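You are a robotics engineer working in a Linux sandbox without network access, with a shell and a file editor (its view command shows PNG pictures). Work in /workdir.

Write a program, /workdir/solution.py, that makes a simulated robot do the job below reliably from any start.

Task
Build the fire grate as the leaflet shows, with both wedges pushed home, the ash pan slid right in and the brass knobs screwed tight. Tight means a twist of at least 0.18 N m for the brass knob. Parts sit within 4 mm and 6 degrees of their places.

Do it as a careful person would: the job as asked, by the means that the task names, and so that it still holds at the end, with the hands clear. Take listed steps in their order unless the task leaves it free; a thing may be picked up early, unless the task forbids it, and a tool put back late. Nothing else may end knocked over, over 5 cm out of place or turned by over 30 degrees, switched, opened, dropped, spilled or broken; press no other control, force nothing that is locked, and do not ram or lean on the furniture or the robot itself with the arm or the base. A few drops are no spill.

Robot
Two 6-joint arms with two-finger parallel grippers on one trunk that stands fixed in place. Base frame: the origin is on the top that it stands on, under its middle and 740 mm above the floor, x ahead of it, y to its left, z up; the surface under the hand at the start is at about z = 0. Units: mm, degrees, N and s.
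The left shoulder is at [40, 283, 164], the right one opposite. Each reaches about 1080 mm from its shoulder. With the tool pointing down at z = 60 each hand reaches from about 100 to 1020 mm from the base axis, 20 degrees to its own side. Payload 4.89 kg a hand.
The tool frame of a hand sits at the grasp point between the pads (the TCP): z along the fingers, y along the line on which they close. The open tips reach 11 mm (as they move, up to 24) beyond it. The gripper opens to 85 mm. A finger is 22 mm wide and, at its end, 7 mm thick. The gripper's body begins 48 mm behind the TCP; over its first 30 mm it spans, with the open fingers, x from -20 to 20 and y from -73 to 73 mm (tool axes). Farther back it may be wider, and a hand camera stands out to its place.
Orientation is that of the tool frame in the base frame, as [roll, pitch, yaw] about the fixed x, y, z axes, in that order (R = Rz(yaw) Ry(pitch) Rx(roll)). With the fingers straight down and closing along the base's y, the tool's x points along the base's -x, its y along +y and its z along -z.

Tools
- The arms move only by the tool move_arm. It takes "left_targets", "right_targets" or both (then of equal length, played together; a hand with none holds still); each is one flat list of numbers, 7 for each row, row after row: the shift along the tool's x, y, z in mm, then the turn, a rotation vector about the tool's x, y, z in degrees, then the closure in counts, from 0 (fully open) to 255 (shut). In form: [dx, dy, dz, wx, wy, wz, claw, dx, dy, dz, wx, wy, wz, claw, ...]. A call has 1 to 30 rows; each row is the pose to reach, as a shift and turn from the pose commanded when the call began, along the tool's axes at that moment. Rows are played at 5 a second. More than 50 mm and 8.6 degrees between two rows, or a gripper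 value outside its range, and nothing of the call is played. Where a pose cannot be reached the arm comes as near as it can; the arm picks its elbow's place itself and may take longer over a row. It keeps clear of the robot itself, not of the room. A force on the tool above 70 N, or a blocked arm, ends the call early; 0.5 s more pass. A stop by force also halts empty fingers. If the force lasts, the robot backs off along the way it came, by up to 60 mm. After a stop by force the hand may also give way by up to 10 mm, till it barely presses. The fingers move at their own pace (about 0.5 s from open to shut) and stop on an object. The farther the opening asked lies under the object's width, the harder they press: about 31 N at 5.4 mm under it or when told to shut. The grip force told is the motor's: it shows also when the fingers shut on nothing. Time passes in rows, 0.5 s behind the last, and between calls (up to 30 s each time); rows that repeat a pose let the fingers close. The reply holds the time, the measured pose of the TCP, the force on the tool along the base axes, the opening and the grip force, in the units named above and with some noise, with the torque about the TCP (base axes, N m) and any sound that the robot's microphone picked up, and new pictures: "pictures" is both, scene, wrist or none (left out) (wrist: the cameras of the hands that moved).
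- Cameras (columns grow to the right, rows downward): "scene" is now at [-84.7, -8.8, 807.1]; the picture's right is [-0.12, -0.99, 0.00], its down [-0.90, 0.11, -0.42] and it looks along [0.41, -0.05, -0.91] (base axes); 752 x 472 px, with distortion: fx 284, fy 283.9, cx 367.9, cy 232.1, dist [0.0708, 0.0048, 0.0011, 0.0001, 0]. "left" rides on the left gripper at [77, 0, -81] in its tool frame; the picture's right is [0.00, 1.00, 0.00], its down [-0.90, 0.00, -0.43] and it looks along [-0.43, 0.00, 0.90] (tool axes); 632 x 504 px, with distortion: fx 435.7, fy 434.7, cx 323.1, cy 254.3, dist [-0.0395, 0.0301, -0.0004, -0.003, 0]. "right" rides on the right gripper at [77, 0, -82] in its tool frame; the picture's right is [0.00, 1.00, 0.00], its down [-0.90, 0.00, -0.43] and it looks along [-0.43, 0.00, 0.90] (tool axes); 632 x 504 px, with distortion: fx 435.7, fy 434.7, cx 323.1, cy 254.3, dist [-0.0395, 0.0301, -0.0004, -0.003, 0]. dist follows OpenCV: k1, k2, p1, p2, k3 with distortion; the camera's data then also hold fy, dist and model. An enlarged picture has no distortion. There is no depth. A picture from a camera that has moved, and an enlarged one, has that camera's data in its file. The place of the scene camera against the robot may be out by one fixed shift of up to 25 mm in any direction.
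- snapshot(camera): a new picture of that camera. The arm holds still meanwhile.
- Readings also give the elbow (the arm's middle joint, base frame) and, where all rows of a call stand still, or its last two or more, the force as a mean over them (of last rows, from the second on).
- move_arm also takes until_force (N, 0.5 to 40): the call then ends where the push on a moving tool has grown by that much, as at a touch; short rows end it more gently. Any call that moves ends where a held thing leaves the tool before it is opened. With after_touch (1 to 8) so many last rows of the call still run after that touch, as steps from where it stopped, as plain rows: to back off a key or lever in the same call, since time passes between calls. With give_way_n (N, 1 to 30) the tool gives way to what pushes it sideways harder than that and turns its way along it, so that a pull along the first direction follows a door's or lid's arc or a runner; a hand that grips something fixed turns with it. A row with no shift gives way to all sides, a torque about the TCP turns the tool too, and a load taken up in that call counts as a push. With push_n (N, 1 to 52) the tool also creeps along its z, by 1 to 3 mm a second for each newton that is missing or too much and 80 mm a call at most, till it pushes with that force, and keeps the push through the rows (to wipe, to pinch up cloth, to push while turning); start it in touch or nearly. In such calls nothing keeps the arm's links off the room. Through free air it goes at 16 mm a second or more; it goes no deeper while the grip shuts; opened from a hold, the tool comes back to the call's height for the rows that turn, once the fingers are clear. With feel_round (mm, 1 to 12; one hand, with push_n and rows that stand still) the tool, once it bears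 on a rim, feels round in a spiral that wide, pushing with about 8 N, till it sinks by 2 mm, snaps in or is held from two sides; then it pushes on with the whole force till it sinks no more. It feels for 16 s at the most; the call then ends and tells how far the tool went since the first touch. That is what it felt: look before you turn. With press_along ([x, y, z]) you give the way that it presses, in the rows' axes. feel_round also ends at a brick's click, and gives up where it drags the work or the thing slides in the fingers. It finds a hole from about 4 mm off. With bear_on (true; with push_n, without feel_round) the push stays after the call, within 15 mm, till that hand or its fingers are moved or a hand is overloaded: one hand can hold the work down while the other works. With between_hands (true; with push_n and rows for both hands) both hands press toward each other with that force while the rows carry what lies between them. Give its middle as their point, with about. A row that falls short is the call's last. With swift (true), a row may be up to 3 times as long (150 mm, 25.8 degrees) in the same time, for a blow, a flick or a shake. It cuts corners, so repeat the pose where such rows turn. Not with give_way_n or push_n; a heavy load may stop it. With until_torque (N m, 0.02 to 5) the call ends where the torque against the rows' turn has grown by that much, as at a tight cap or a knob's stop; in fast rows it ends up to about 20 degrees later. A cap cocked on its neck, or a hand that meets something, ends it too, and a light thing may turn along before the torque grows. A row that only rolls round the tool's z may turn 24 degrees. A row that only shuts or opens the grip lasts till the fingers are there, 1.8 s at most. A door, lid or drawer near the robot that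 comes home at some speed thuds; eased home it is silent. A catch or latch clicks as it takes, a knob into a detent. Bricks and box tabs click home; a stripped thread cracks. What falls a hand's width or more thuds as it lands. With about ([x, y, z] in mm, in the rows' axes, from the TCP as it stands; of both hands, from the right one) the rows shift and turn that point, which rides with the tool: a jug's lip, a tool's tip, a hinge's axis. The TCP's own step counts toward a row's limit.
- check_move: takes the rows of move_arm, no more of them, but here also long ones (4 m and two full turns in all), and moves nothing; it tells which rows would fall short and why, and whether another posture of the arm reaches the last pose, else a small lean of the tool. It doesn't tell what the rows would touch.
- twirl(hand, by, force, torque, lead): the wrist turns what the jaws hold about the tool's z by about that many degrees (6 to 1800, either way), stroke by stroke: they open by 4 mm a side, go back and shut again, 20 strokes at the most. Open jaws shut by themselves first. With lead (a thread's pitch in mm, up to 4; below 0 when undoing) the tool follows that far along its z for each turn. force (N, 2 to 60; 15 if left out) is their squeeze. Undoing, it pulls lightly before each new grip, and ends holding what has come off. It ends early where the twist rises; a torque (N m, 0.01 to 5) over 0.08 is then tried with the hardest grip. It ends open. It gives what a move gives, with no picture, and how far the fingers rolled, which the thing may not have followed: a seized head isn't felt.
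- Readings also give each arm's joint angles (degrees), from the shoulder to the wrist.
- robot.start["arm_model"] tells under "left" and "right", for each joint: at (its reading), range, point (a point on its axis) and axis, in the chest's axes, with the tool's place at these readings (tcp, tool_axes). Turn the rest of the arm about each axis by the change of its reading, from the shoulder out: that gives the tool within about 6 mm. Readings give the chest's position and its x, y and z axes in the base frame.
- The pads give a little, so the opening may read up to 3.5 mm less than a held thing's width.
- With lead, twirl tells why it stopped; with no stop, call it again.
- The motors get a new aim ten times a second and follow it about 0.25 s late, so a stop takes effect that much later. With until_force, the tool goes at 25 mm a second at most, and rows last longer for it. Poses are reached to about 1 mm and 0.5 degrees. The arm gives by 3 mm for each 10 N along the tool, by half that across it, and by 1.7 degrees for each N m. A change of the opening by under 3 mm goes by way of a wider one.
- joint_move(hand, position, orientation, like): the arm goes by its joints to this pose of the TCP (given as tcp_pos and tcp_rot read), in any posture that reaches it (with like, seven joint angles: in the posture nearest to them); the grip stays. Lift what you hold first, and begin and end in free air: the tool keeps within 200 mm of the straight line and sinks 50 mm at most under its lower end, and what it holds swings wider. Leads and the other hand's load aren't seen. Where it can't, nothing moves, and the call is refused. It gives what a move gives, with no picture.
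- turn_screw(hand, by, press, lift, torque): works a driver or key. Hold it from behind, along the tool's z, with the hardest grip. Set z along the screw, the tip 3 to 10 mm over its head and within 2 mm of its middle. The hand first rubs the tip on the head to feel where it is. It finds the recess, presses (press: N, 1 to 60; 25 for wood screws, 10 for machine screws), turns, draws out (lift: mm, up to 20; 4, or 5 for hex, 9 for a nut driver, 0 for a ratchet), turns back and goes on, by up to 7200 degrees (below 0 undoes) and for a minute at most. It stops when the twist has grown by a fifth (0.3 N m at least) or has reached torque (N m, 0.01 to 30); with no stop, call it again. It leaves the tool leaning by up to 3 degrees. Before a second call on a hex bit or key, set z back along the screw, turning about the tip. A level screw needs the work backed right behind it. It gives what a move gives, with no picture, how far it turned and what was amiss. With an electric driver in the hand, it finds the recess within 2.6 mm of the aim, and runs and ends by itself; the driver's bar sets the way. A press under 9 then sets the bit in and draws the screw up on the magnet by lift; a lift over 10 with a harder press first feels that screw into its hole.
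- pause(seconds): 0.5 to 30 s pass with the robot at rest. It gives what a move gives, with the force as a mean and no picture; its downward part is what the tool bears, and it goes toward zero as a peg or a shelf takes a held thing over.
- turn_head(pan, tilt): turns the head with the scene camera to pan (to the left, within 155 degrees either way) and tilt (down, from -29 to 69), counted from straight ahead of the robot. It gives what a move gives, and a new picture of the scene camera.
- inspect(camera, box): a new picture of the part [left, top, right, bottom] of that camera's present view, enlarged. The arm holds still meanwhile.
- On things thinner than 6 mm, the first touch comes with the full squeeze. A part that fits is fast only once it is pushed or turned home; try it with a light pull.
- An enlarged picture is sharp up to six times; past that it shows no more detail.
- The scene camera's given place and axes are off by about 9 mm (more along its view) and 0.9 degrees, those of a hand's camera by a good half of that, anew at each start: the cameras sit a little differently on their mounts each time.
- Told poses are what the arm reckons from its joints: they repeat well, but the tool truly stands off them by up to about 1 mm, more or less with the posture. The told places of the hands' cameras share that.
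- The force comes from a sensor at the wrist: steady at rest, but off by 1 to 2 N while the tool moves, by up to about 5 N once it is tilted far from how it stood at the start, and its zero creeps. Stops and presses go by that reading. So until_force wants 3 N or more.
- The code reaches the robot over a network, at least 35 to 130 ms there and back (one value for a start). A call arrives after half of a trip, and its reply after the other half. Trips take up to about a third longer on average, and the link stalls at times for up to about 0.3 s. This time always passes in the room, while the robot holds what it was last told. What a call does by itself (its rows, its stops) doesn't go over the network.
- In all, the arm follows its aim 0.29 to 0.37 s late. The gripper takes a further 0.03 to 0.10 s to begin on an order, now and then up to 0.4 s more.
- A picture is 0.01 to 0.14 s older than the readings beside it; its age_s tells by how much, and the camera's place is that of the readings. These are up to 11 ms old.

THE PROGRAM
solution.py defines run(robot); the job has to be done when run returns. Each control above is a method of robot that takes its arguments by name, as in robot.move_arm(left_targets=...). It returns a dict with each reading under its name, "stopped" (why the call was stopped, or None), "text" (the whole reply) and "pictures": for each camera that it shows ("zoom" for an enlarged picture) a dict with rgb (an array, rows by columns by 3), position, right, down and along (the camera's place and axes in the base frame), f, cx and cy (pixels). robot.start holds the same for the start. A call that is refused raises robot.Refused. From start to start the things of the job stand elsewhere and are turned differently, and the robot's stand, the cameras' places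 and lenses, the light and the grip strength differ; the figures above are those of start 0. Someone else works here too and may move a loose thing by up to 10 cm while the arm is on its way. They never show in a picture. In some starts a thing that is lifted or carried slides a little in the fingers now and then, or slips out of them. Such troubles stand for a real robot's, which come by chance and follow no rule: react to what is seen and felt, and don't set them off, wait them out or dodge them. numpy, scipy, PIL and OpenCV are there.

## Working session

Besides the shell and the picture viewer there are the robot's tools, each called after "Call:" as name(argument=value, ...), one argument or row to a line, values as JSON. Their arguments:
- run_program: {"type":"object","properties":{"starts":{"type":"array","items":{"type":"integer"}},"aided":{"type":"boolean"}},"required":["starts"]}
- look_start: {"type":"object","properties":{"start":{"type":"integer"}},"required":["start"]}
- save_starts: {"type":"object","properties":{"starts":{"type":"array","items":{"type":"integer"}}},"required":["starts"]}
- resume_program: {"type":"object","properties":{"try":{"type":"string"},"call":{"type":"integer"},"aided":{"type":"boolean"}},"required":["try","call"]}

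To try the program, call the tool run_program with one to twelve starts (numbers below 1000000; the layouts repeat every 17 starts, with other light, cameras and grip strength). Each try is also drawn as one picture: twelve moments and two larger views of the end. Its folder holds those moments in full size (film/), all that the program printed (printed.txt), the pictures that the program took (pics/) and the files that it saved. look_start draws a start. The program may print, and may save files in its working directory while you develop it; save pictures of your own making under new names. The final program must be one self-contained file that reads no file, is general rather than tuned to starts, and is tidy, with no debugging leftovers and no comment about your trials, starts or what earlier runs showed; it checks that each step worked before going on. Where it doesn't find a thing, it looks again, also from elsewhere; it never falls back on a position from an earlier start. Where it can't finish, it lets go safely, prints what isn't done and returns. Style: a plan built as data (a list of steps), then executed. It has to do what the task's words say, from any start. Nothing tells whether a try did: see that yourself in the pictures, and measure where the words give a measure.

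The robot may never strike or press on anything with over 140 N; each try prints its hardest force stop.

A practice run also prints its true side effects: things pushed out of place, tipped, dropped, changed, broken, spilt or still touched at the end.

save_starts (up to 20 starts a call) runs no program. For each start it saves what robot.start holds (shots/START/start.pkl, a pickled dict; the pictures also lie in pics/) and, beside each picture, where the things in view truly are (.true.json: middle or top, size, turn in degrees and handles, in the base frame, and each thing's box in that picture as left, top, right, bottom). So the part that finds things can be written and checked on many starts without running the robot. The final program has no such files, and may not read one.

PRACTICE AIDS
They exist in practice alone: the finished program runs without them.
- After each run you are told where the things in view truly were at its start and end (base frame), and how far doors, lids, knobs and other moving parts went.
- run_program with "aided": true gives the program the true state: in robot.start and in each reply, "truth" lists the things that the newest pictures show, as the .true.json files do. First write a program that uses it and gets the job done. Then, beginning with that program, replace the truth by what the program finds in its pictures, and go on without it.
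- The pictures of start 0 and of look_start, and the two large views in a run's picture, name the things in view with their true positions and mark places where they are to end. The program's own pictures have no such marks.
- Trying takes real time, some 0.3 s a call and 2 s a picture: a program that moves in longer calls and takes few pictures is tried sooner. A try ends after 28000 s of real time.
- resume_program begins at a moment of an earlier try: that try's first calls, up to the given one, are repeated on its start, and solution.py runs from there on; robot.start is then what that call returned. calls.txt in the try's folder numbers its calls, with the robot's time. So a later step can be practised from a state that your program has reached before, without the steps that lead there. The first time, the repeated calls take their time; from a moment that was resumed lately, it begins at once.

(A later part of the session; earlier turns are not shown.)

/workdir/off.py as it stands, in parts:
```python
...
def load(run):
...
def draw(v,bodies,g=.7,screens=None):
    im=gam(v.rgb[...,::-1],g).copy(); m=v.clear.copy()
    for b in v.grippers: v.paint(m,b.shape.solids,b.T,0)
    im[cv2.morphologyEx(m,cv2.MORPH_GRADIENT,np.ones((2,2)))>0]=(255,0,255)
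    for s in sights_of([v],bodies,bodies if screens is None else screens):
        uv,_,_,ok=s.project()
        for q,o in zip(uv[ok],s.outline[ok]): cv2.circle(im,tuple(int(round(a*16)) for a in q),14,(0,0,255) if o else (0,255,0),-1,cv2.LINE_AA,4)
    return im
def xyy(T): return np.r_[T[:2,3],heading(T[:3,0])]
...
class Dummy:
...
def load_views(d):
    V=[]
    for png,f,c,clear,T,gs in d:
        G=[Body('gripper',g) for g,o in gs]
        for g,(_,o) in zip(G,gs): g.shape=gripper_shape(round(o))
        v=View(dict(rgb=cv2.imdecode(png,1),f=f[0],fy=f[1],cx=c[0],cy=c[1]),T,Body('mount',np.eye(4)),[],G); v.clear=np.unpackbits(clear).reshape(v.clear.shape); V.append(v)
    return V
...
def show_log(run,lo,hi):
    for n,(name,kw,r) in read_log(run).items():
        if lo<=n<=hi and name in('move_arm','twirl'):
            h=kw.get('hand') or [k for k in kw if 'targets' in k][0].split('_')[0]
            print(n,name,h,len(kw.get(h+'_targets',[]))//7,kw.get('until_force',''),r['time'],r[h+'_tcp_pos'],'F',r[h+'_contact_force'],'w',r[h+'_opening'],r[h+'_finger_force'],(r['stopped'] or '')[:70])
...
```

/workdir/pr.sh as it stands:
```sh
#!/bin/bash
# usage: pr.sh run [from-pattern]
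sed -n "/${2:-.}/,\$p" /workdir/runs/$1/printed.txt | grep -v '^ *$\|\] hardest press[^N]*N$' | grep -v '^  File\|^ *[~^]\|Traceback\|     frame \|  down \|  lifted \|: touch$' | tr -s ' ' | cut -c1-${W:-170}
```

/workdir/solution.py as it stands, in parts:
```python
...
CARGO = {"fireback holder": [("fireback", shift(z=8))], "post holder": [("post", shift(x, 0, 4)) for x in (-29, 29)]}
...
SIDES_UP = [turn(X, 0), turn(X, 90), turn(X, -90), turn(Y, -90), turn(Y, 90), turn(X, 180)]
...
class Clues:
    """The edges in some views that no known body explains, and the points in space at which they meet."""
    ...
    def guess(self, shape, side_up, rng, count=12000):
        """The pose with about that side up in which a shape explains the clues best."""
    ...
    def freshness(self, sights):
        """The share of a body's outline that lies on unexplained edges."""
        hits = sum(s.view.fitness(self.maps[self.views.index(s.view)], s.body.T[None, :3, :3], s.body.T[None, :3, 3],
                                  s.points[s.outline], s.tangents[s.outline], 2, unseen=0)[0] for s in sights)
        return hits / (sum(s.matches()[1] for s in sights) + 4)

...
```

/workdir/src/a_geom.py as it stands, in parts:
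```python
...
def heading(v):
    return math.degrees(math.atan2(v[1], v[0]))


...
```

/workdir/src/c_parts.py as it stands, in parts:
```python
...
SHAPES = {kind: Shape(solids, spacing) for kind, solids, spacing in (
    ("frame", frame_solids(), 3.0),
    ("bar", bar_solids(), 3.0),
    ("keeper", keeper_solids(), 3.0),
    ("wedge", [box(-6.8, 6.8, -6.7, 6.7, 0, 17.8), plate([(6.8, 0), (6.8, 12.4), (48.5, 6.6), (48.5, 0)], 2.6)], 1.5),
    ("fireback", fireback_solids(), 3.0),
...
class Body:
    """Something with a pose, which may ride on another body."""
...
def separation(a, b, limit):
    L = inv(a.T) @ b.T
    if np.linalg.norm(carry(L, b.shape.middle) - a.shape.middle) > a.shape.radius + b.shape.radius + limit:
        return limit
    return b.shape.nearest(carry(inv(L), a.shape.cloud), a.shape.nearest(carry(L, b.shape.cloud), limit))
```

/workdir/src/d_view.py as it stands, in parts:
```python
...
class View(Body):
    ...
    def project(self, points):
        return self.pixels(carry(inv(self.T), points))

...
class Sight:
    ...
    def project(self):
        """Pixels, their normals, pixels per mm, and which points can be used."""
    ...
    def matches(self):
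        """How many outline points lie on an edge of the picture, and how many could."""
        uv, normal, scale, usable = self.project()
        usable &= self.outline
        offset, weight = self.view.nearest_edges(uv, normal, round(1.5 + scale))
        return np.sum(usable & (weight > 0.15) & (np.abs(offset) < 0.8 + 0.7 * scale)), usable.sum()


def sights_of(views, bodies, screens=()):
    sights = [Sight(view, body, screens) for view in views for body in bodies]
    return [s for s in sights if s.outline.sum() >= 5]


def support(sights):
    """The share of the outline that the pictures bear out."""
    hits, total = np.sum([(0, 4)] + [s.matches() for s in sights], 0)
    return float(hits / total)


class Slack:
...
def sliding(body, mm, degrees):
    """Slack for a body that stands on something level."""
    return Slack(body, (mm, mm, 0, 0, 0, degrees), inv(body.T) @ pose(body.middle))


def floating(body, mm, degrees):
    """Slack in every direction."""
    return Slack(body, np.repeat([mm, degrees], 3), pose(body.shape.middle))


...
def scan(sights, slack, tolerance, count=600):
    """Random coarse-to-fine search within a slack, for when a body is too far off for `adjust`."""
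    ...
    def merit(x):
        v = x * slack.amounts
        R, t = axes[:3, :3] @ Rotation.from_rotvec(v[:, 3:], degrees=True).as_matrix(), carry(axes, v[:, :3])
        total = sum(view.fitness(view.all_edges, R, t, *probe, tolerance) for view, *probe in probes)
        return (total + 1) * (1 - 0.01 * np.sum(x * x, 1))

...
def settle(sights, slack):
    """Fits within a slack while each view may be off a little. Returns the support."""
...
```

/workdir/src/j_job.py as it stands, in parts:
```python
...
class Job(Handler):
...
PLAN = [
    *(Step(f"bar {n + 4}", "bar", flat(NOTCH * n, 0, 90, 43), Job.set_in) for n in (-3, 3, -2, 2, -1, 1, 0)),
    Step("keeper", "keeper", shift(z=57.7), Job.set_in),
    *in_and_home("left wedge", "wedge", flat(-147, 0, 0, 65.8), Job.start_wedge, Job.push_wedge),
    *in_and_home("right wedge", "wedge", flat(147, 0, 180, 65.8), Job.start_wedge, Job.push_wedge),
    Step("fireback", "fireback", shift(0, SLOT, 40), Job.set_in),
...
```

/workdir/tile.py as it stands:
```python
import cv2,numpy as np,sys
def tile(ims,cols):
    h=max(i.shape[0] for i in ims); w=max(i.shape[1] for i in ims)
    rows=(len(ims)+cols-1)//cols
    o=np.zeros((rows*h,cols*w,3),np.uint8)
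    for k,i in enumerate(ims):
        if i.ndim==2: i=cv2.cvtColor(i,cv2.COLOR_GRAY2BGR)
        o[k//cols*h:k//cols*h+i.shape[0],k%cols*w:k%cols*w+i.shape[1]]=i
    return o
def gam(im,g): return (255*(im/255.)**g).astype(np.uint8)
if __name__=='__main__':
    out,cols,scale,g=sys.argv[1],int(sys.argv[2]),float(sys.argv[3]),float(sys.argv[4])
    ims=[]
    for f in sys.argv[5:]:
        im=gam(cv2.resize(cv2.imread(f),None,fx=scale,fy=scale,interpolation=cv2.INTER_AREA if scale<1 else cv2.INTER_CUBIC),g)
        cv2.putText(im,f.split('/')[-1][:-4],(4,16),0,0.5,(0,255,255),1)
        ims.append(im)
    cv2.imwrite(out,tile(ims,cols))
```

```bash
cd /workdir && nproc && ls runs/019_start21/search* runs/019_start25/search* runs/019_start27/search* | head -70 | tr '\n' ' '; cat t47.py; cat > t53.py <<'E'
from off import *
f=sys.argv[1]; d=pickle.load(open(f,'rb')); V=load_views(d['views']); B=[Body(k,T) for k,T in d['bodies']]; tab=Body('table',d['table'])
k,T=d['lost'][0]; C=Clues(V,tab,B,k=='knob'); rng=np.random.default_rng(0); print(k,len(V),len(C.points)); res=[]
for su in SIDES_UP:
    b=Body(k,C.guess(SHAPES[k],su,rng)); m=C.merit(b); s=sights_of(V,[b],B); share=settle(s,floating(b,3,10)); seen=sum(x.matches()[1] for x in s)
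    rest=min(b.lowest,*(max(separation(b,o,9),-9*(o.kind not in CARGO)) for o in B))
    print(b.middle,b.T[2,:3],round(heading(b.T[:3,0])),'m %.2f share %.2f fresh %.2f seen %d rest %.1f'%(m,share,C.freshness(s),seen,rest)); res.append((share+C.freshness(s),len(res),b))
b=max(res)[2]; rows=[]
for v in V:
    c=v.project(b.middle); r=max(35,1.2*b.shape.radius)*v.focal[0]/math.dist(v.T[:3,3],b.middle); s=160/r
    M=np.array([[s,0,160-s*c[0]],[0,s,160-s*c[1]]])
    rows.append(np.vstack([cv2.warpAffine(im,M,(320,320),flags=cv2.INTER_CUBIC) for im in (gam(v.rgb[...,::-1],.7),draw(v,[b],screens=B))]))
cv2.imwrite(sys.argv[2] if len(sys.argv)>2 else 'v/a.png',np.hstack(rows))
E
f=$(ls runs/019_start21/search* | sed -n 2p); echo $f; python3 t53.py $f; f=$(ls runs/019_start25/search* | sed -n 2p); echo $f;  python3 t53.py $f v/b.png
```

```text
2
runs/019_start21/search0294.pkl runs/019_start21/search0398.pkl runs/019_start21/search0461.pkl runs/019_start21/search0474.pkl runs/019_start21/search0486.pkl runs/019_start21/search0499.pkl runs/019_start21/search0513.pkl runs/019_start21/search0526.pkl runs/019_start21/search0539.pkl runs/019_start21/search0604.pkl runs/019_start21/search0617.pkl runs/019_start21/search0631.pkl runs/019_start21/search0646.pkl runs/019_start21/search0660.pkl runs/019_start21/search0676.pkl runs/019_start21/search0690.pkl runs/019_start21/search0754.pkl runs/019_start21/search0769.pkl runs/019_start21/search0782.pkl runs/019_start21/search0796.pkl runs/019_start21/search0811.pkl runs/019_start21/search0821.pkl runs/019_start21/search0835.pkl runs/019_start21/search0898.pkl runs/019_start21/search0911.pkl runs/019_start21/search0927.pkl runs/019_start21/search0943.pkl runs/019_start21/search0957.pkl runs/019_start21/search0973.pkl runs/019_start21/search0986.pkl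 runs/019_start21/search1050.pkl runs/019_start21/search1063.pkl runs/019_start21/search1076.pkl runs/019_start21/search1091.pkl runs/019_start21/search1105.pkl runs/019_start21/search1120.pkl runs/019_start21/search1250.pkl runs/019_start21/search1274.pkl runs/019_start21/search1298.pkl runs/019_start21/search1320.pkl runs/019_start25/search0257.pkl runs/019_start25/search0464.pkl runs/019_start25/search0527.pkl runs/019_start25/search0542.pkl runs/019_start25/search0555.pkl runs/019_start25/search0569.pkl runs/019_start25/search0582.pkl runs/019_start25/search0597.pkl runs/019_start25/search0612.pkl runs/019_start25/search0674.pkl runs/019_start25/search0689.pkl runs/019_start25/search0704.pkl runs/019_start25/search0718.pkl runs/019_start25/search0732.pkl runs/019_start25/search0746.pkl runs/019_start25/search0759.pkl runs/019_start25/search0822.pkl runs/019_start25/search0835.pkl runs/019_start25/search0849.pkl runs/019_start25/search0864.pkl runs/019_start25/search0877.pkl runs/019_start25/search0892.pkl runs/019_start25/search0906.pkl runs/019_start25/search0968.pkl runs/019_start25/search0983.pkl runs/019_start25/search0994.pkl runs/019_start25/search1008.pkl runs/019_start25/search1023.pkl runs/019_start25/search1036.pkl runs/019_start25/search1050.pkl from off import *
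def show(d,V,b,B):
    S=sights_of(V,[b],B); S0=sights_of(V,[b],[])
    print('     ',[tuple(int(x) for x in s.matches()) for s in S],'free',[int(s.matches()[1]) for s in S0])
for f in sys.argv[1:]:
    d=pickle.load(open(f,'rb')); V=load_views(d['views']); B=[Body(k,T) for k,T in d['bodies']]; tab=Body('table',d['table'])
    print(f)
    for k,T in d.get('lost') or [(d['kind'],shift(300,0,100))]:
        b=Clues(V,tab,B,k=='knob').find(k,[T])
        if b: B.append(b)
runs/019_start21/search0398.pkl
pan 6 2840
[540.3 143.6  11.2] [-0.  0.  1.] 87 m 0.00 share 0.88 fresh 0.85 seen 1051 rest -9.0
[493.7 144.7  11.2] [ 0. -0. -1.] 87 m 0.00 share 0.72 fresh 0.67 seen 1075 rest -9.0
[444.2 139.1  81.2] [ 0. -1.  0.] -93 m 0.00 share 0.35 fresh 0.29 seen 854 rest -3.1
[527.1 142.3  19.4] [ 0.1 -0.  -1. ] -95 m 0.00 share 0.46 fresh 0.37 seen 1156 rest -2.7
[541.1 141.8  11.7] [-0.  0.  1.] 88 m 0.00 share 0.69 fresh 0.79 seen 1074 rest -9.0
[540.7 142.5  10.6] [-0.  0. -1.] -93 m 0.00 share 0.88 fresh 0.86 seen 1057 rest -9.0
runs/019_start25/search0464.pkl
pan 6 3499
[525.7 269.1  12.2] [-0. -0.  1.] 152 m 0.00 share 0.87 fresh 0.87 seen 971 rest -9.0
[547.5 233.6  85.3] [-0.7  0.4  0.6] 105 m 0.00 share 0.26 fresh 0.23 seen 926 rest -5.5
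[475.1  55.1  79.7] [ 0. -1. -0.] -84 m 0.00 share 0.58 fresh 0.29 seen 467 rest -5.4
[535.6 263.8  25.9] [ 0.2 -0.  -1. ] -28 m 0.00 share 0.35 fresh 0.35 seen 1001 rest -9.0
[516.8 225.8 102.1] [-0.6 -0.4 -0.7] 107 m 0.00 share 0.29 fresh 0.24 seen 1011 rest -3.7
[525.4 269.3  11.7] [-0. -0. -1.] -27 m 0.00 share 0.82 fresh 0.84 seen 976 rest -9.0
```

View /workdir/v/a.png

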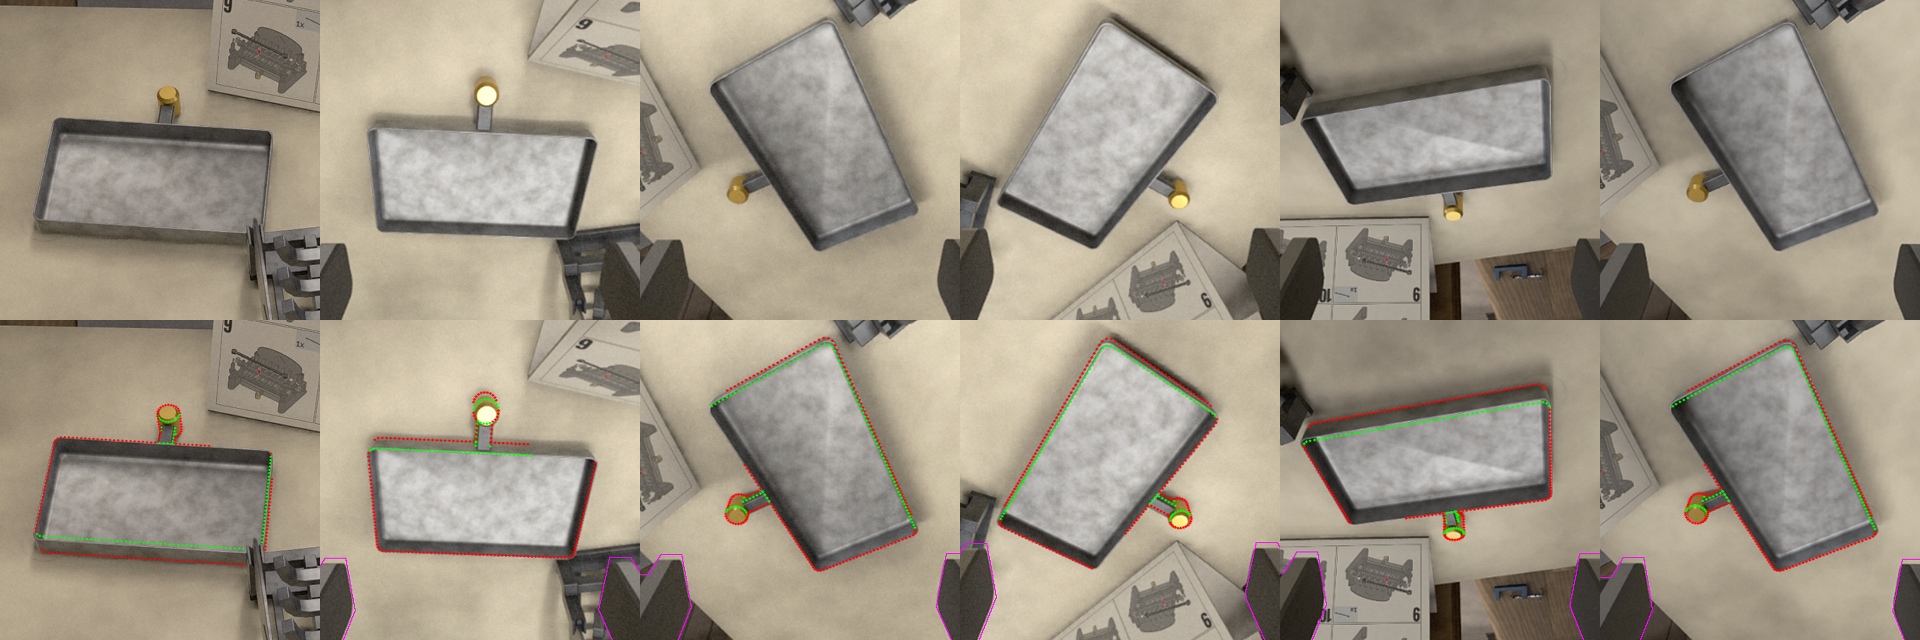

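```bash
cd /workdir && cat > t54.py <<'E'
from off import *
f=sys.argv[1]; d=pickle.load(open(f,'rb')); V=load_views(d['views']); B=[Body(k,T) for k,T in d['bodies']]
b=[x for x in B if x.kind==sys.argv[2]]; print([xyy(x.T) for x in b])
ims=[cv2.resize(draw(v,b,screens=[]),(632,504)) for v in V]+[np.zeros((504,632,3),np.uint8)]*6
cv2.imwrite('v/a.png',np.vstack([np.hstack(ims[:3]),np.hstack(ims[3:6])]))
E
python3 t54.py runs/019_start21/search0398.pkl leaflet; python3 - <<'E'
import json,glob
for s in range(17):
    f=glob.glob(f'/workdir/shots/{s}/pics/*scene.true.json') or glob.glob(f'/workdir/shots/{s}/*scene*.true.json')
    d=json.load(open(f[0]))
    d=d if isinstance(d,list) else d.get('things',d)
    print(s,[ {k:v for k,v in t.items() if k!='box'} for t in d if 'leaf' in json.dumps(t)])
E
```

```text
[array([ 555.9, -115.7,   -0.2])]
0 []
1 []
2 []
3 []
4 []
5 []
6 []
7 []
8 []
9 []
10 []
11 []
12 []
13 []
14 []
15 []
16 []
```

View /workdir/v/a.png

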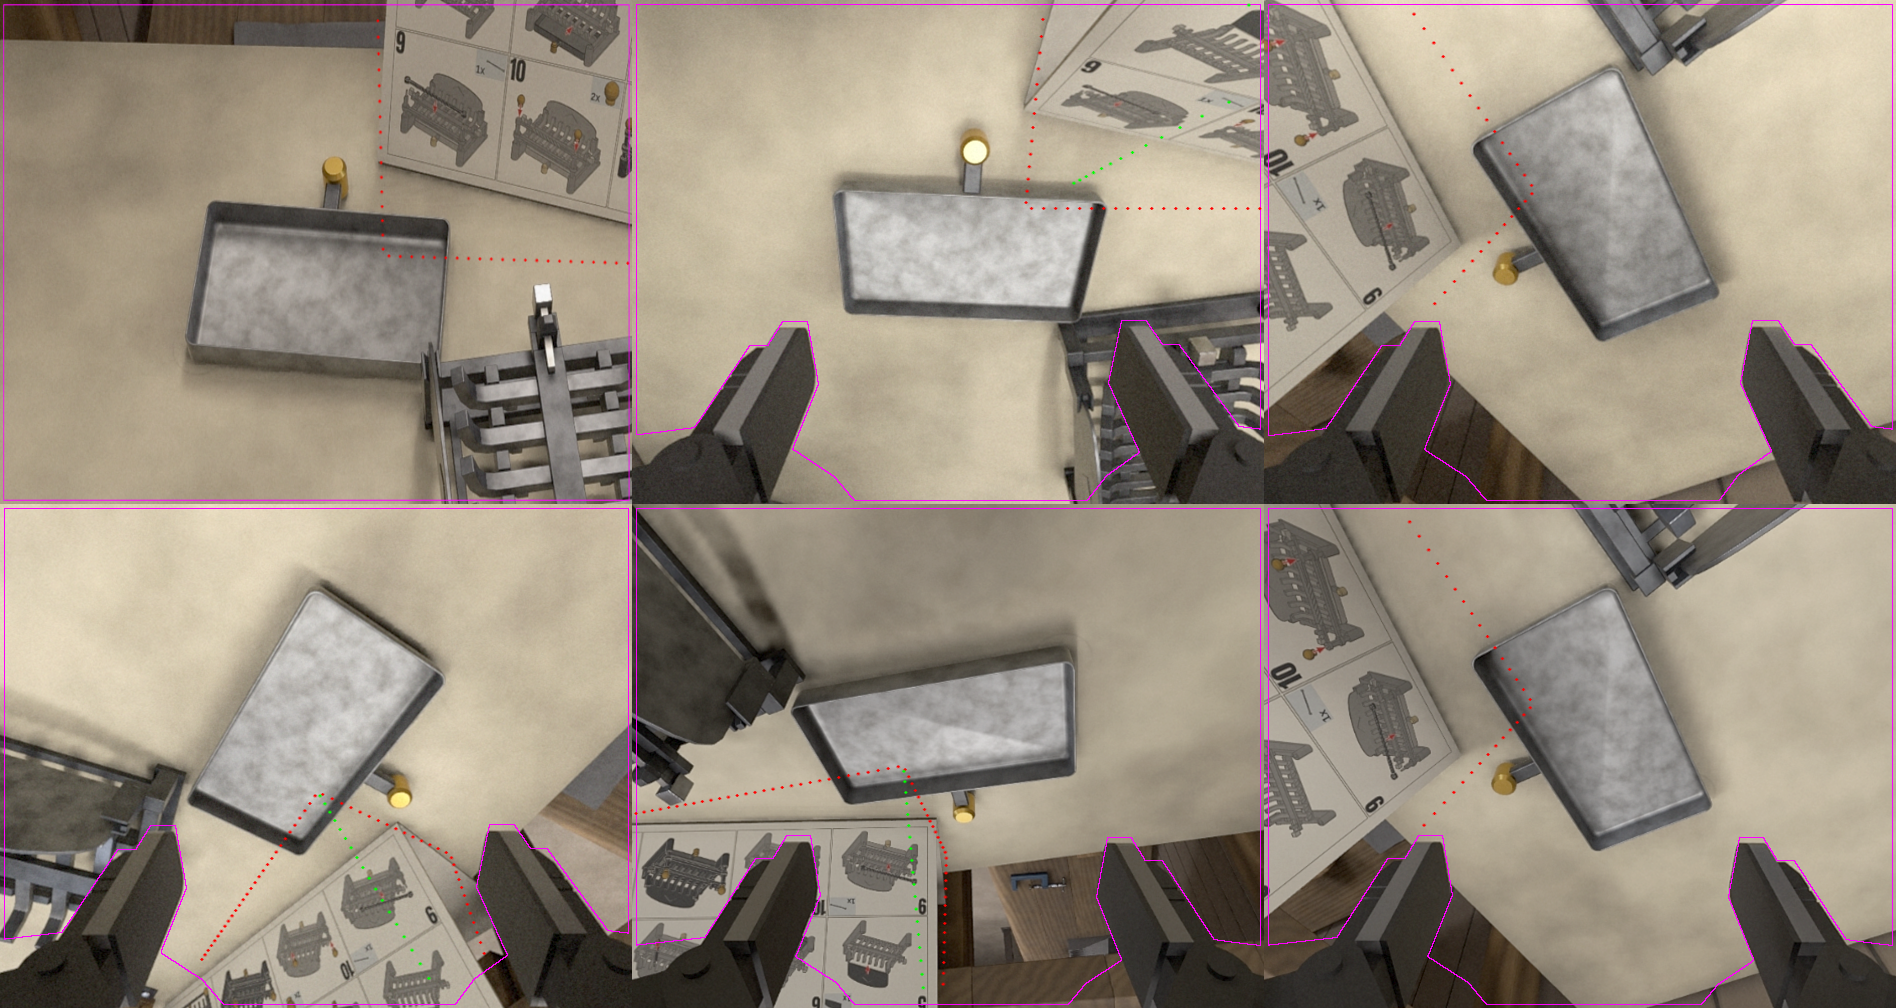

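```bash
cd /workdir && ls shots | tr '\n' ' ' && cat > t55.py <<'E'
from off import *
ims=[]
for s in range(17):
    job=Job(Dummy(pickle.load(open(f'shots/{s}/start.pkl','rb'))),PLAN); out=[]
    for body,deg in ((job.leaflet,25),(job.table,5)):
        scan(sights_of([job.overview],[body],job.bodies),sliding(body,200,deg),9,30000 if deg>5 else 15000)
        job.bodies+=[body]*(body is job.leaflet); out+=[xyy(body.T),round(support(sights_of([job.overview],[body],job.bodies)),2)]
    print(s,*out); ims.append(draw(job.overview,[job.leaflet,job.table],screens=job.bodies)[40:340,200:540])
ims+=[0*ims[0]]
cv2.imwrite('v/a.png',np.vstack([np.hstack(ims[i:i+6]) for i in (0,6,12)]))
E
time python3 t55.py
```

```text
0 1 10 11 12 13 14 15 16 2 3 4 5 6 7 8 9 0 [575.2 -22.8  -2.4] 0.72 [341.6  24.2  -0.9] 0.58
1 [498.4 -43.7   2.4] 0.58 [282.7  13.3   0.4] 0.66
2 [542.8 -10.5  -0.1] 0.62 [329.   34.4   0.1] 0.54
3 [ 559.4 -118.5    1.5] 0.68 [346.4 -50.2  -0.1] 0.64
4 [583.6 -94.8  -1.2] 0.69 [352.  -31.2   0.5] 0.66
5 [509.6  -3.7   0.8] 0.7 [284.2  46.3   0.7] 0.61
6 [510.3  76.1  -0.9] 0.68 [284.4 109.8  -0.3] 0.65
7 [ 517.9 -134.6    2.8] 0.49 [310.4 -79.9  -0.5] 0.76
8 [580.7 -21.9   1.1] 0.71 [348.8  39.1   0. ] 0.78
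9 [564.9  43.7   0.3] 0.59 [350.5  55.7  -0.5] 0.52
10 [570.7 -19.7   1.7] 0.7 [335.6  44.8  -0. ] 0.56
11 [ 540.  -119.1   -0.8] 0.66 [308.5 -71.4  -0.1] 0.53
12 [537.7 -27.    3.7] 0.65 [328.   22.7   0.5] 0.7
13 [529.9   8.9   0.5] 0.66 [320.2  36.4   0.5] 0.76
14 [555.8 -16.6  -2.4] 0.69 [338.5  43.5  -0.7] 0.57
15 [562.8 -14.8  -0.3] 0.57 [331.   40.   -0.1] 0.72
16 [540.3  -5.2   0.1] 0.65 [305.7  35.    0.1] 0.56
real	0m3.037s
user	0m5.440s
sys	0m0.199s
```

View /workdir/v/a.png

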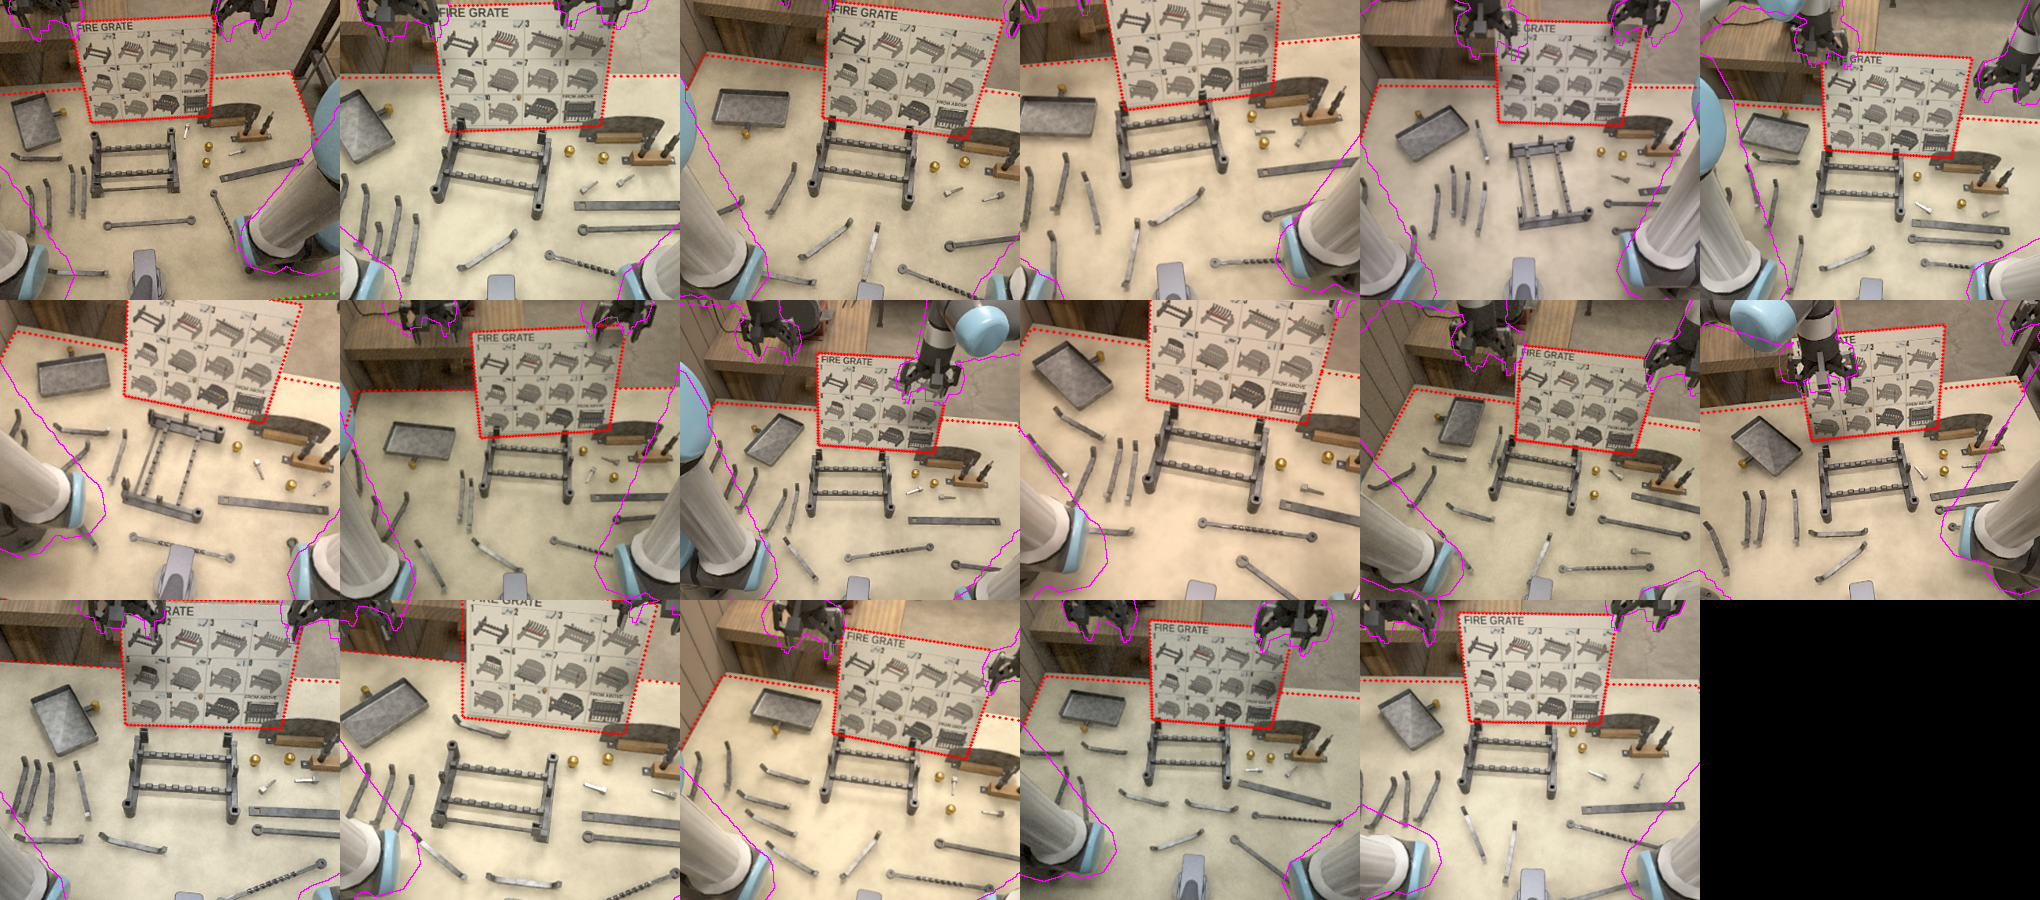

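```bash
cd /workdir && ls runs/019_start21/ | grep -v '^ck\|^search\|^o0\|^o1'; ls runs/019_start21/o03* runs/019_start25/o04*; python3 -c "
import cv2,numpy as np,glob
ims=[]
for s,idx in ((21,(0,4,5)),(25,(0,4,5)),(16,(0,5,7))):
    F=sorted(glob.glob(f'runs/019_start{s}/film/*.png')); print([F[i] for i in idx])
    ims.append(np.hstack([cv2.imread(F[i]) for i in idx]))
cv2.imwrite('v/a.png',np.vstack(ims))
"; python3 -c "
from off import *
show_log('019_start21',368,380); show_log('019_start25',438,449)"
```

```text
calls.txt
film
film.png
log.pkl
pics
printed.txt
solution.py
start.pkl
runs/019_start21/o0306_grip.jpg
runs/019_start21/o0319_grip.jpg
runs/019_start21/o0337_seat.jpg
runs/019_start21/o0345_seat.jpg
runs/019_start21/o0349_look.jpg
runs/019_start21/o0358_grip.jpg
runs/019_start21/o0367_seat.jpg
runs/019_start21/o0371_look.jpg
runs/019_start25/o0407_seat.jpg
runs/019_start25/o0415_seat.jpg
runs/019_start25/o0419_look.jpg
runs/019_start25/o0428_grip.jpg
runs/019_start25/o0437_seat.jpg
runs/019_start25/o0441_look.jpg
['runs/019_start21/film/00_0s.png', 'runs/019_start21/film/04_510s.png', 'runs/019_start21/film/05_875s.png']
['runs/019_start25/film/00_0s.png', 'runs/019_start25/film/04_772s.png', 'runs/019_start25/film/05_1068s.png']
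['runs/019_start16/film/00_0s.png', 'runs/019_start16/film/05_426s.png', 'runs/019_start16/film/07_867s.png']
368 move_arm left 18  743.1 [515.3, 269.8, 332.0] F [-0.9, 0.2, 0.9] w 85.1 0.1 
369 move_arm right 12  746.9 [515.6, -270.3, 331.9] F [0.2, 0.5, -0.1] w 84.7 0.1 
370 move_arm left 9  749.5 [557.9, 350.0, 103.1] F [-0.9, 0.1, 1.2] w 85.1 0.0 
372 move_arm left 5  751.4 [557.9, 349.0, 71.0] F [-0.7, -0.1, 0.8] w 36.1 0.1 
373 move_arm left 9 6 754.0 [557.9, 349.0, 28.7] F [-0.9, -0.5, 1.2] w 36.1 0.0 
374 move_arm left 2  755.4 [558.1, 348.9, 28.9] F [-0.4, -0.6, 1.8] w 14.1 20.7 
375 move_arm left 13 16 759.0 [557.9, 349.5, 88.2] F [-0.7, -0.4, -4.1] w 14.1 21.0 
376 move_arm right 9  765.7 [534.3, -492.9, 331.5] F [0.4, 0.9, -0.2] w 84.7 0.1 
377 move_arm left 11  769.0 [582.0, 149.2, 195.2] F [-1.0, -0.5, -3.7] w 14.1 20.4 
378 move_arm left 2  770.4 [581.6, 149.0, 195.6] F [-0.3, 0.0, 0.6] w 18.5 0.1 
379 move_arm left 2  771.8 [581.6, 149.1, 195.5] F [-0.1, -0.1, 1.0] w 0.0 16.7 
380 move_arm left 2  773.0 [581.6, 149.1, 195.6] F [-0.2, -0.3, 0.9] w 0.0 17.1 
438 move_arm left 19  842.5 [515.3, 269.4, 332.0] F [-0.1, 0.6, 0.2] w 84.6 0.1 
439 move_arm right 15  846.4 [514.1, -270.5, 331.8] F [0.3, -0.2, 0.5] w 85.0 0.1 
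440 move_arm left 18  850.7 [584.9, 411.7, 103.4] F [-0.4, -0.1, 0.1] w 84.6 0.1 
442 move_arm left 5  852.5 [584.4, 411.9, 70.4] F [-0.9, 1.0, 0.2] w 36.3 0.1 
443 move_arm left 9 6 855.0 [583.5, 411.8, 28.6] F [-0.5, 0.5, 0.0] w 36.3 0.1 
444 move_arm left 2  856.4 [583.6, 411.7, 28.8] F [-2.0, -0.9, 2.4] w 14.0 43.8 
445 move_arm left 13 16 860.0 [583.6, 411.7, 88.5] F [-0.5, 0.6, -5.0] w 14.0 43.5 
446 move_arm left 11  863.3 [525.7, 260.8, 274.0] F [0.0, 0.6, -4.9] w 14.0 44.7 
447 move_arm left 2  864.6 [525.8, 260.8, 274.4] F [-0.1, 0.4, -0.1] w 19.1 0.0 
448 move_arm left 2  866.0 [525.7, 260.8, 274.4] F [0.2, 0.6, 0.0] w 0.0 32.4 
449 move_arm left 2  867.1 [525.8, 260.8, 274.4] F [0.0, 0.2, 0.0] w 0.0 32.1 
```

View /workdir/v/a.png

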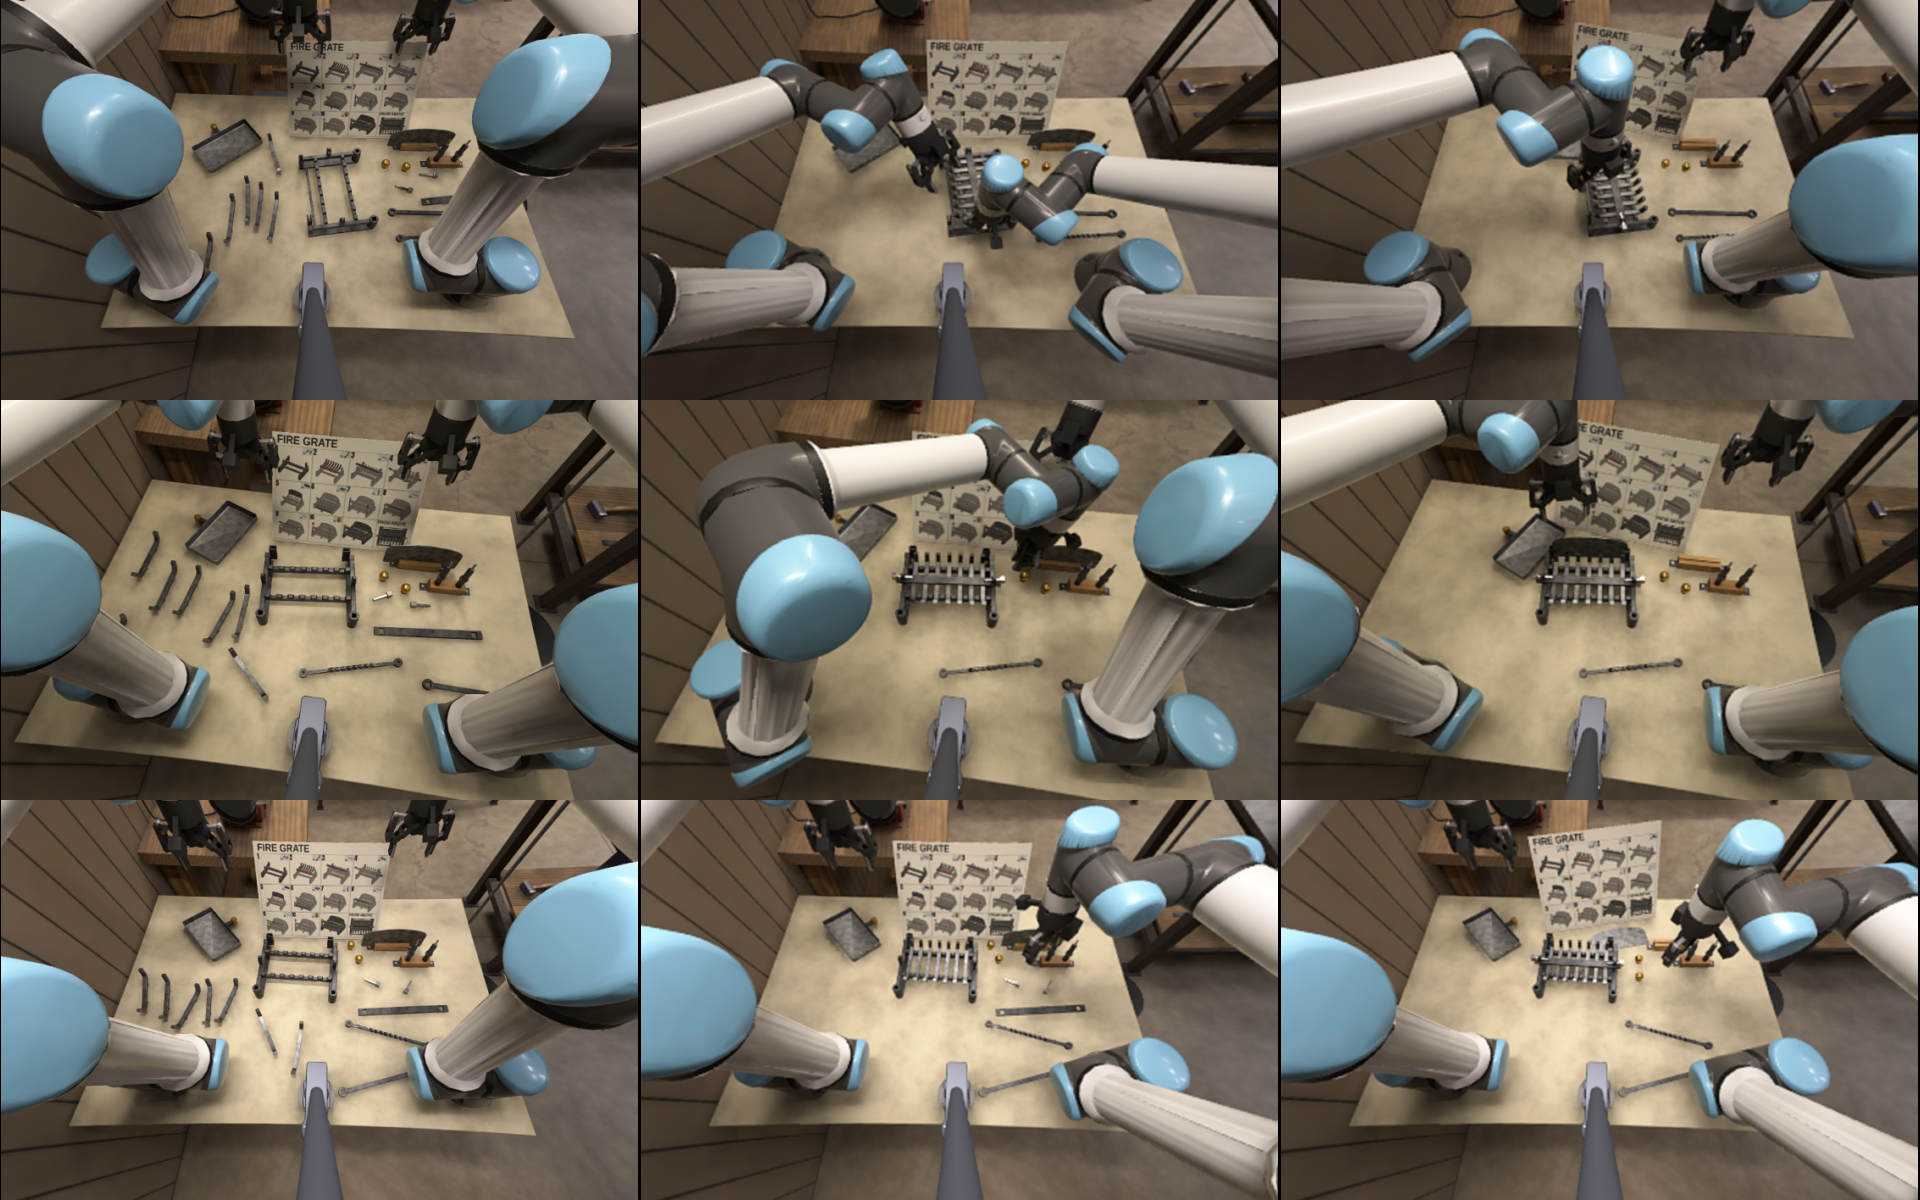

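```bash
cd /workdir && ./pr.sh 019_start27 'CK 13_470' | head -42; echo; ./pr.sh 019_start21 'CK 18 ' | head -30; python3 -c "
import cv2,numpy as np,glob
F=sorted(glob.glob('runs/019_start27/o049*grip*')+glob.glob('runs/019_start27/o054*seat*')+glob.glob('runs/019_start21/o120*')); print(F)
ims=[cv2.imread(f) for f in F]; W=max(i.shape[1] for i in ims)
cv2.imwrite('v/a.png',np.vstack([np.pad(i,((0,0),(0,W-i.shape[1]),(0,0))) for i in ims[:3]]))"
```

```text
CK 13_470 ash pan in call 470 t 1008.9 cpu 120
 doubt keeper [406. 73. 61.] 0.53 1.6
 doubt bar [406. 37. 63.] 0.64 0.9
 doubt wedge [409. 197. 75.] 0.58 1.2
 found pan 1.53 [521.9 288.9 15.4] [-0. 0.1 1. ]
 move pan [521. 265. 6.] left at [ 0. -73.3 28.6] z [ 0. 0. -1.] open 36 cost 1.4
 look 489 0.82 [-0.1 -0.3 0. -0. 0. 0. ]
 grip 498 [0.15, 0.41, 0.36] [-0.3 0.1 -5. 0.1 14.7 0.1]
Trouble: the pan is not seen in the fingers
 @ 498 perform/start_pan/line_up/measure_grip 
CK 13_498 ash pan in call 498 t 1075.8 cpu 127
 doubt plain rail [ 295. -270. 6.] 0.52 0.6
 found plain rail 1.78 [ 290.1 -271.3 6. ] [0. 0. 1.]
 move pan [205. 94. -0.] left at [ 0. -73.3 28.6] z [ 0. 0. -1.] open 36 cost 1.6
 look 524 0.83 [ 2. 0.5 0. 0. 0. -0.7]
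 grip 533 [0.52, 0.66, 0.56] [ 0.4 -1. -1.5 0.2 -2.9 0.3]
 seat 546 [0.83, 0.79] [ -0.3 -47.5 1.4 1. 0.5 -0.2]
Trouble: the pan is not seen in its place
 @ 546 perform/start_pan/measure_seat 
CK 13_546 ash pan in call 546 t 1183.1 cpu 134
 doubt knob [ 463. -113. 17.] 0.32 0.5
 doubt bar [406. 34. 63.] 0.26 1.2
 doubt bar [405. 3. 63.] 0.3 1.2
 found bar 1.74 [404.9 39.4 62.9] [-0. 0. 1.]
 found bar 1.69 [403. 8.4 62.9] [-0. 0. 1.]
 found knob 1.8 [ 458.2 -112.9 17.9] [-0. 0. 1.]
CK 05 bar 5 call 562 t 1226.5 cpu 153
CK 13 ash pan in call 562 t 1226.5 cpu 153
 move pan [370. 71. 1.] left at [ 0. -73.3 28.6] z [ 0. 0. -1.] open 36 cost 1.3
 look 564 0.81 [-0.9 2.1 -0. 0. -0. -0.6]
Trouble: the pan did not come up (stopped in row 6 (left hand): the force on the tool changed by as much as was asked; the commanded pose now lies on the row's line, as f
 @ 568 perform/start_pan/fetch/pick_up/take 
CK 13_568 ash pan in call 568 t 1256.8 cpu 154
 doubt pan [348. 73. 32.] 0.55 1.4
 move pan [372. 72. 19.] left at [ 0. -73.3 28.6] z [ 0. 0. -1.] open 36 cost 1.2
 look 590 0.74 [-0.6 -0.5 0. 0. -0. -0.6]
Trouble: the fingers closed to 0.0 mm on the pan
 @ 593 perform/start_pan/fetch/pick_up/take/grip 
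CK 13_593 ash pan in call 593 t 1312.1 cpu 156
 doubt pan [348. 74. 32.] 0.57 7.9
Not done: SKIP ash pan in
 doubt pan [348. 74. 32.] 0.49 4.3

CK 18 twisted rail call 1201 t 3085.8 cpu 501
 move twisted rail [ 185. -382. 0.] right at [35.2 0. 32.6] z [-0.5 0.3 -0.8] open 33 cost 11.1
 look 1204 0.91 [-0. -0.5 0. 0. 0. 0. ]
Trouble: the fingers closed to 0.0 mm on the twisted rail
 @ 1207 perform/set_in/lower/fetch/<genexpr>/shift_aside/pick_up/take/grip 
CK 18_1207 twisted rail call 1207 t 3104.0 cpu 506
 move twisted rail [ 186. -382. 0.] right at [-2.5 0. 31. ] z [-0.7 0.3 -0.7] open 25 cost 11.3
 look 1228 0.93 [ 0.2 -0.7 0. 0. 0. -0.4]
 [1232] stopped in row 4 (right hand): the held thing left the tool; the commanded pose is now the measured one
Trouble: the twisted rail did not come up (stopped in row 4 (right hand): the held thing left the tool; the commanded pose is now the measured one)
 @ 1232 perform/set_in/lower/fetch/<genexpr>/shift_aside/pick_up/take 
CK 18_1232 twisted rail call 1232 t 3171.2 cpu 514
 found twisted rail 1.72 [ 187.6 -382. 6. ] [-0. 0. -1.]
 move twisted rail [ 187. -382. 1.] right at [ 2.6 0. 30.9] z [ 0.7 -0.3 -0.7] open 25 cost 11.0
 look 1252 0.91 [-0.3 0.5 0. 0. 0. -0.1]
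 [1256] stopped in row 4 (right hand): the held thing left the tool; the commanded pose is now the measured one
Trouble: the twisted rail did not come up (stopped in row 4 (right hand): the held thing left the tool; the commanded pose is now the measured one)
 @ 1256 perform/set_in/lower/fetch/<genexpr>/shift_aside/pick_up/take 
CK 18_1256 twisted rail call 1256 t 3238.9 cpu 527
 found twisted rail 1.72 [ 188.5 -381.5 6.1] [ 0. -0. 1.]
 move twisted rail [ 189. -382. 0.] right at [-2.5 0. 31. ] z [-0.7 0.3 -0.7] open 25 cost 11.1
 look 1276 0.9 [-0.4 -0.1 0. 0. 0. -0.1]
 [1280] stopped in row 4 (right hand): the held thing left the tool; the commanded pose is now the measured one
Trouble: the twisted rail did not come up (stopped in row 4 (right hand): the held thing left the tool; the commanded pose is now the measured one)
 @ 1280 perform/set_in/lower/fetch/<genexpr>/shift_aside/pick_up/take 
CK 18_1280 twisted rail call 1280 t 3297.7 cpu 535
 found twisted rail 1.74 [ 188.9 -381.9 5.9] [0. 0. 1.]
 move twisted rail [ 189. -382. 1.] right at [-2.5 0. 30.9] z [-0.7 0.3 -0.7] open 33 cost 10.9
 look 1300 0.89 [ 0.3 -0.2 0. -0. -0. -0.1]
 [1304] stopped in row 4 (right hand): the held thing left the tool; the commanded pose is now the measured one
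['runs/019_start21/o1200_seat.jpg', 'runs/019_start21/o1204_look.jpg', 'runs/019_start27/o0498_grip.jpg', 'runs/019_start27/o0546_seat.jpg']
```

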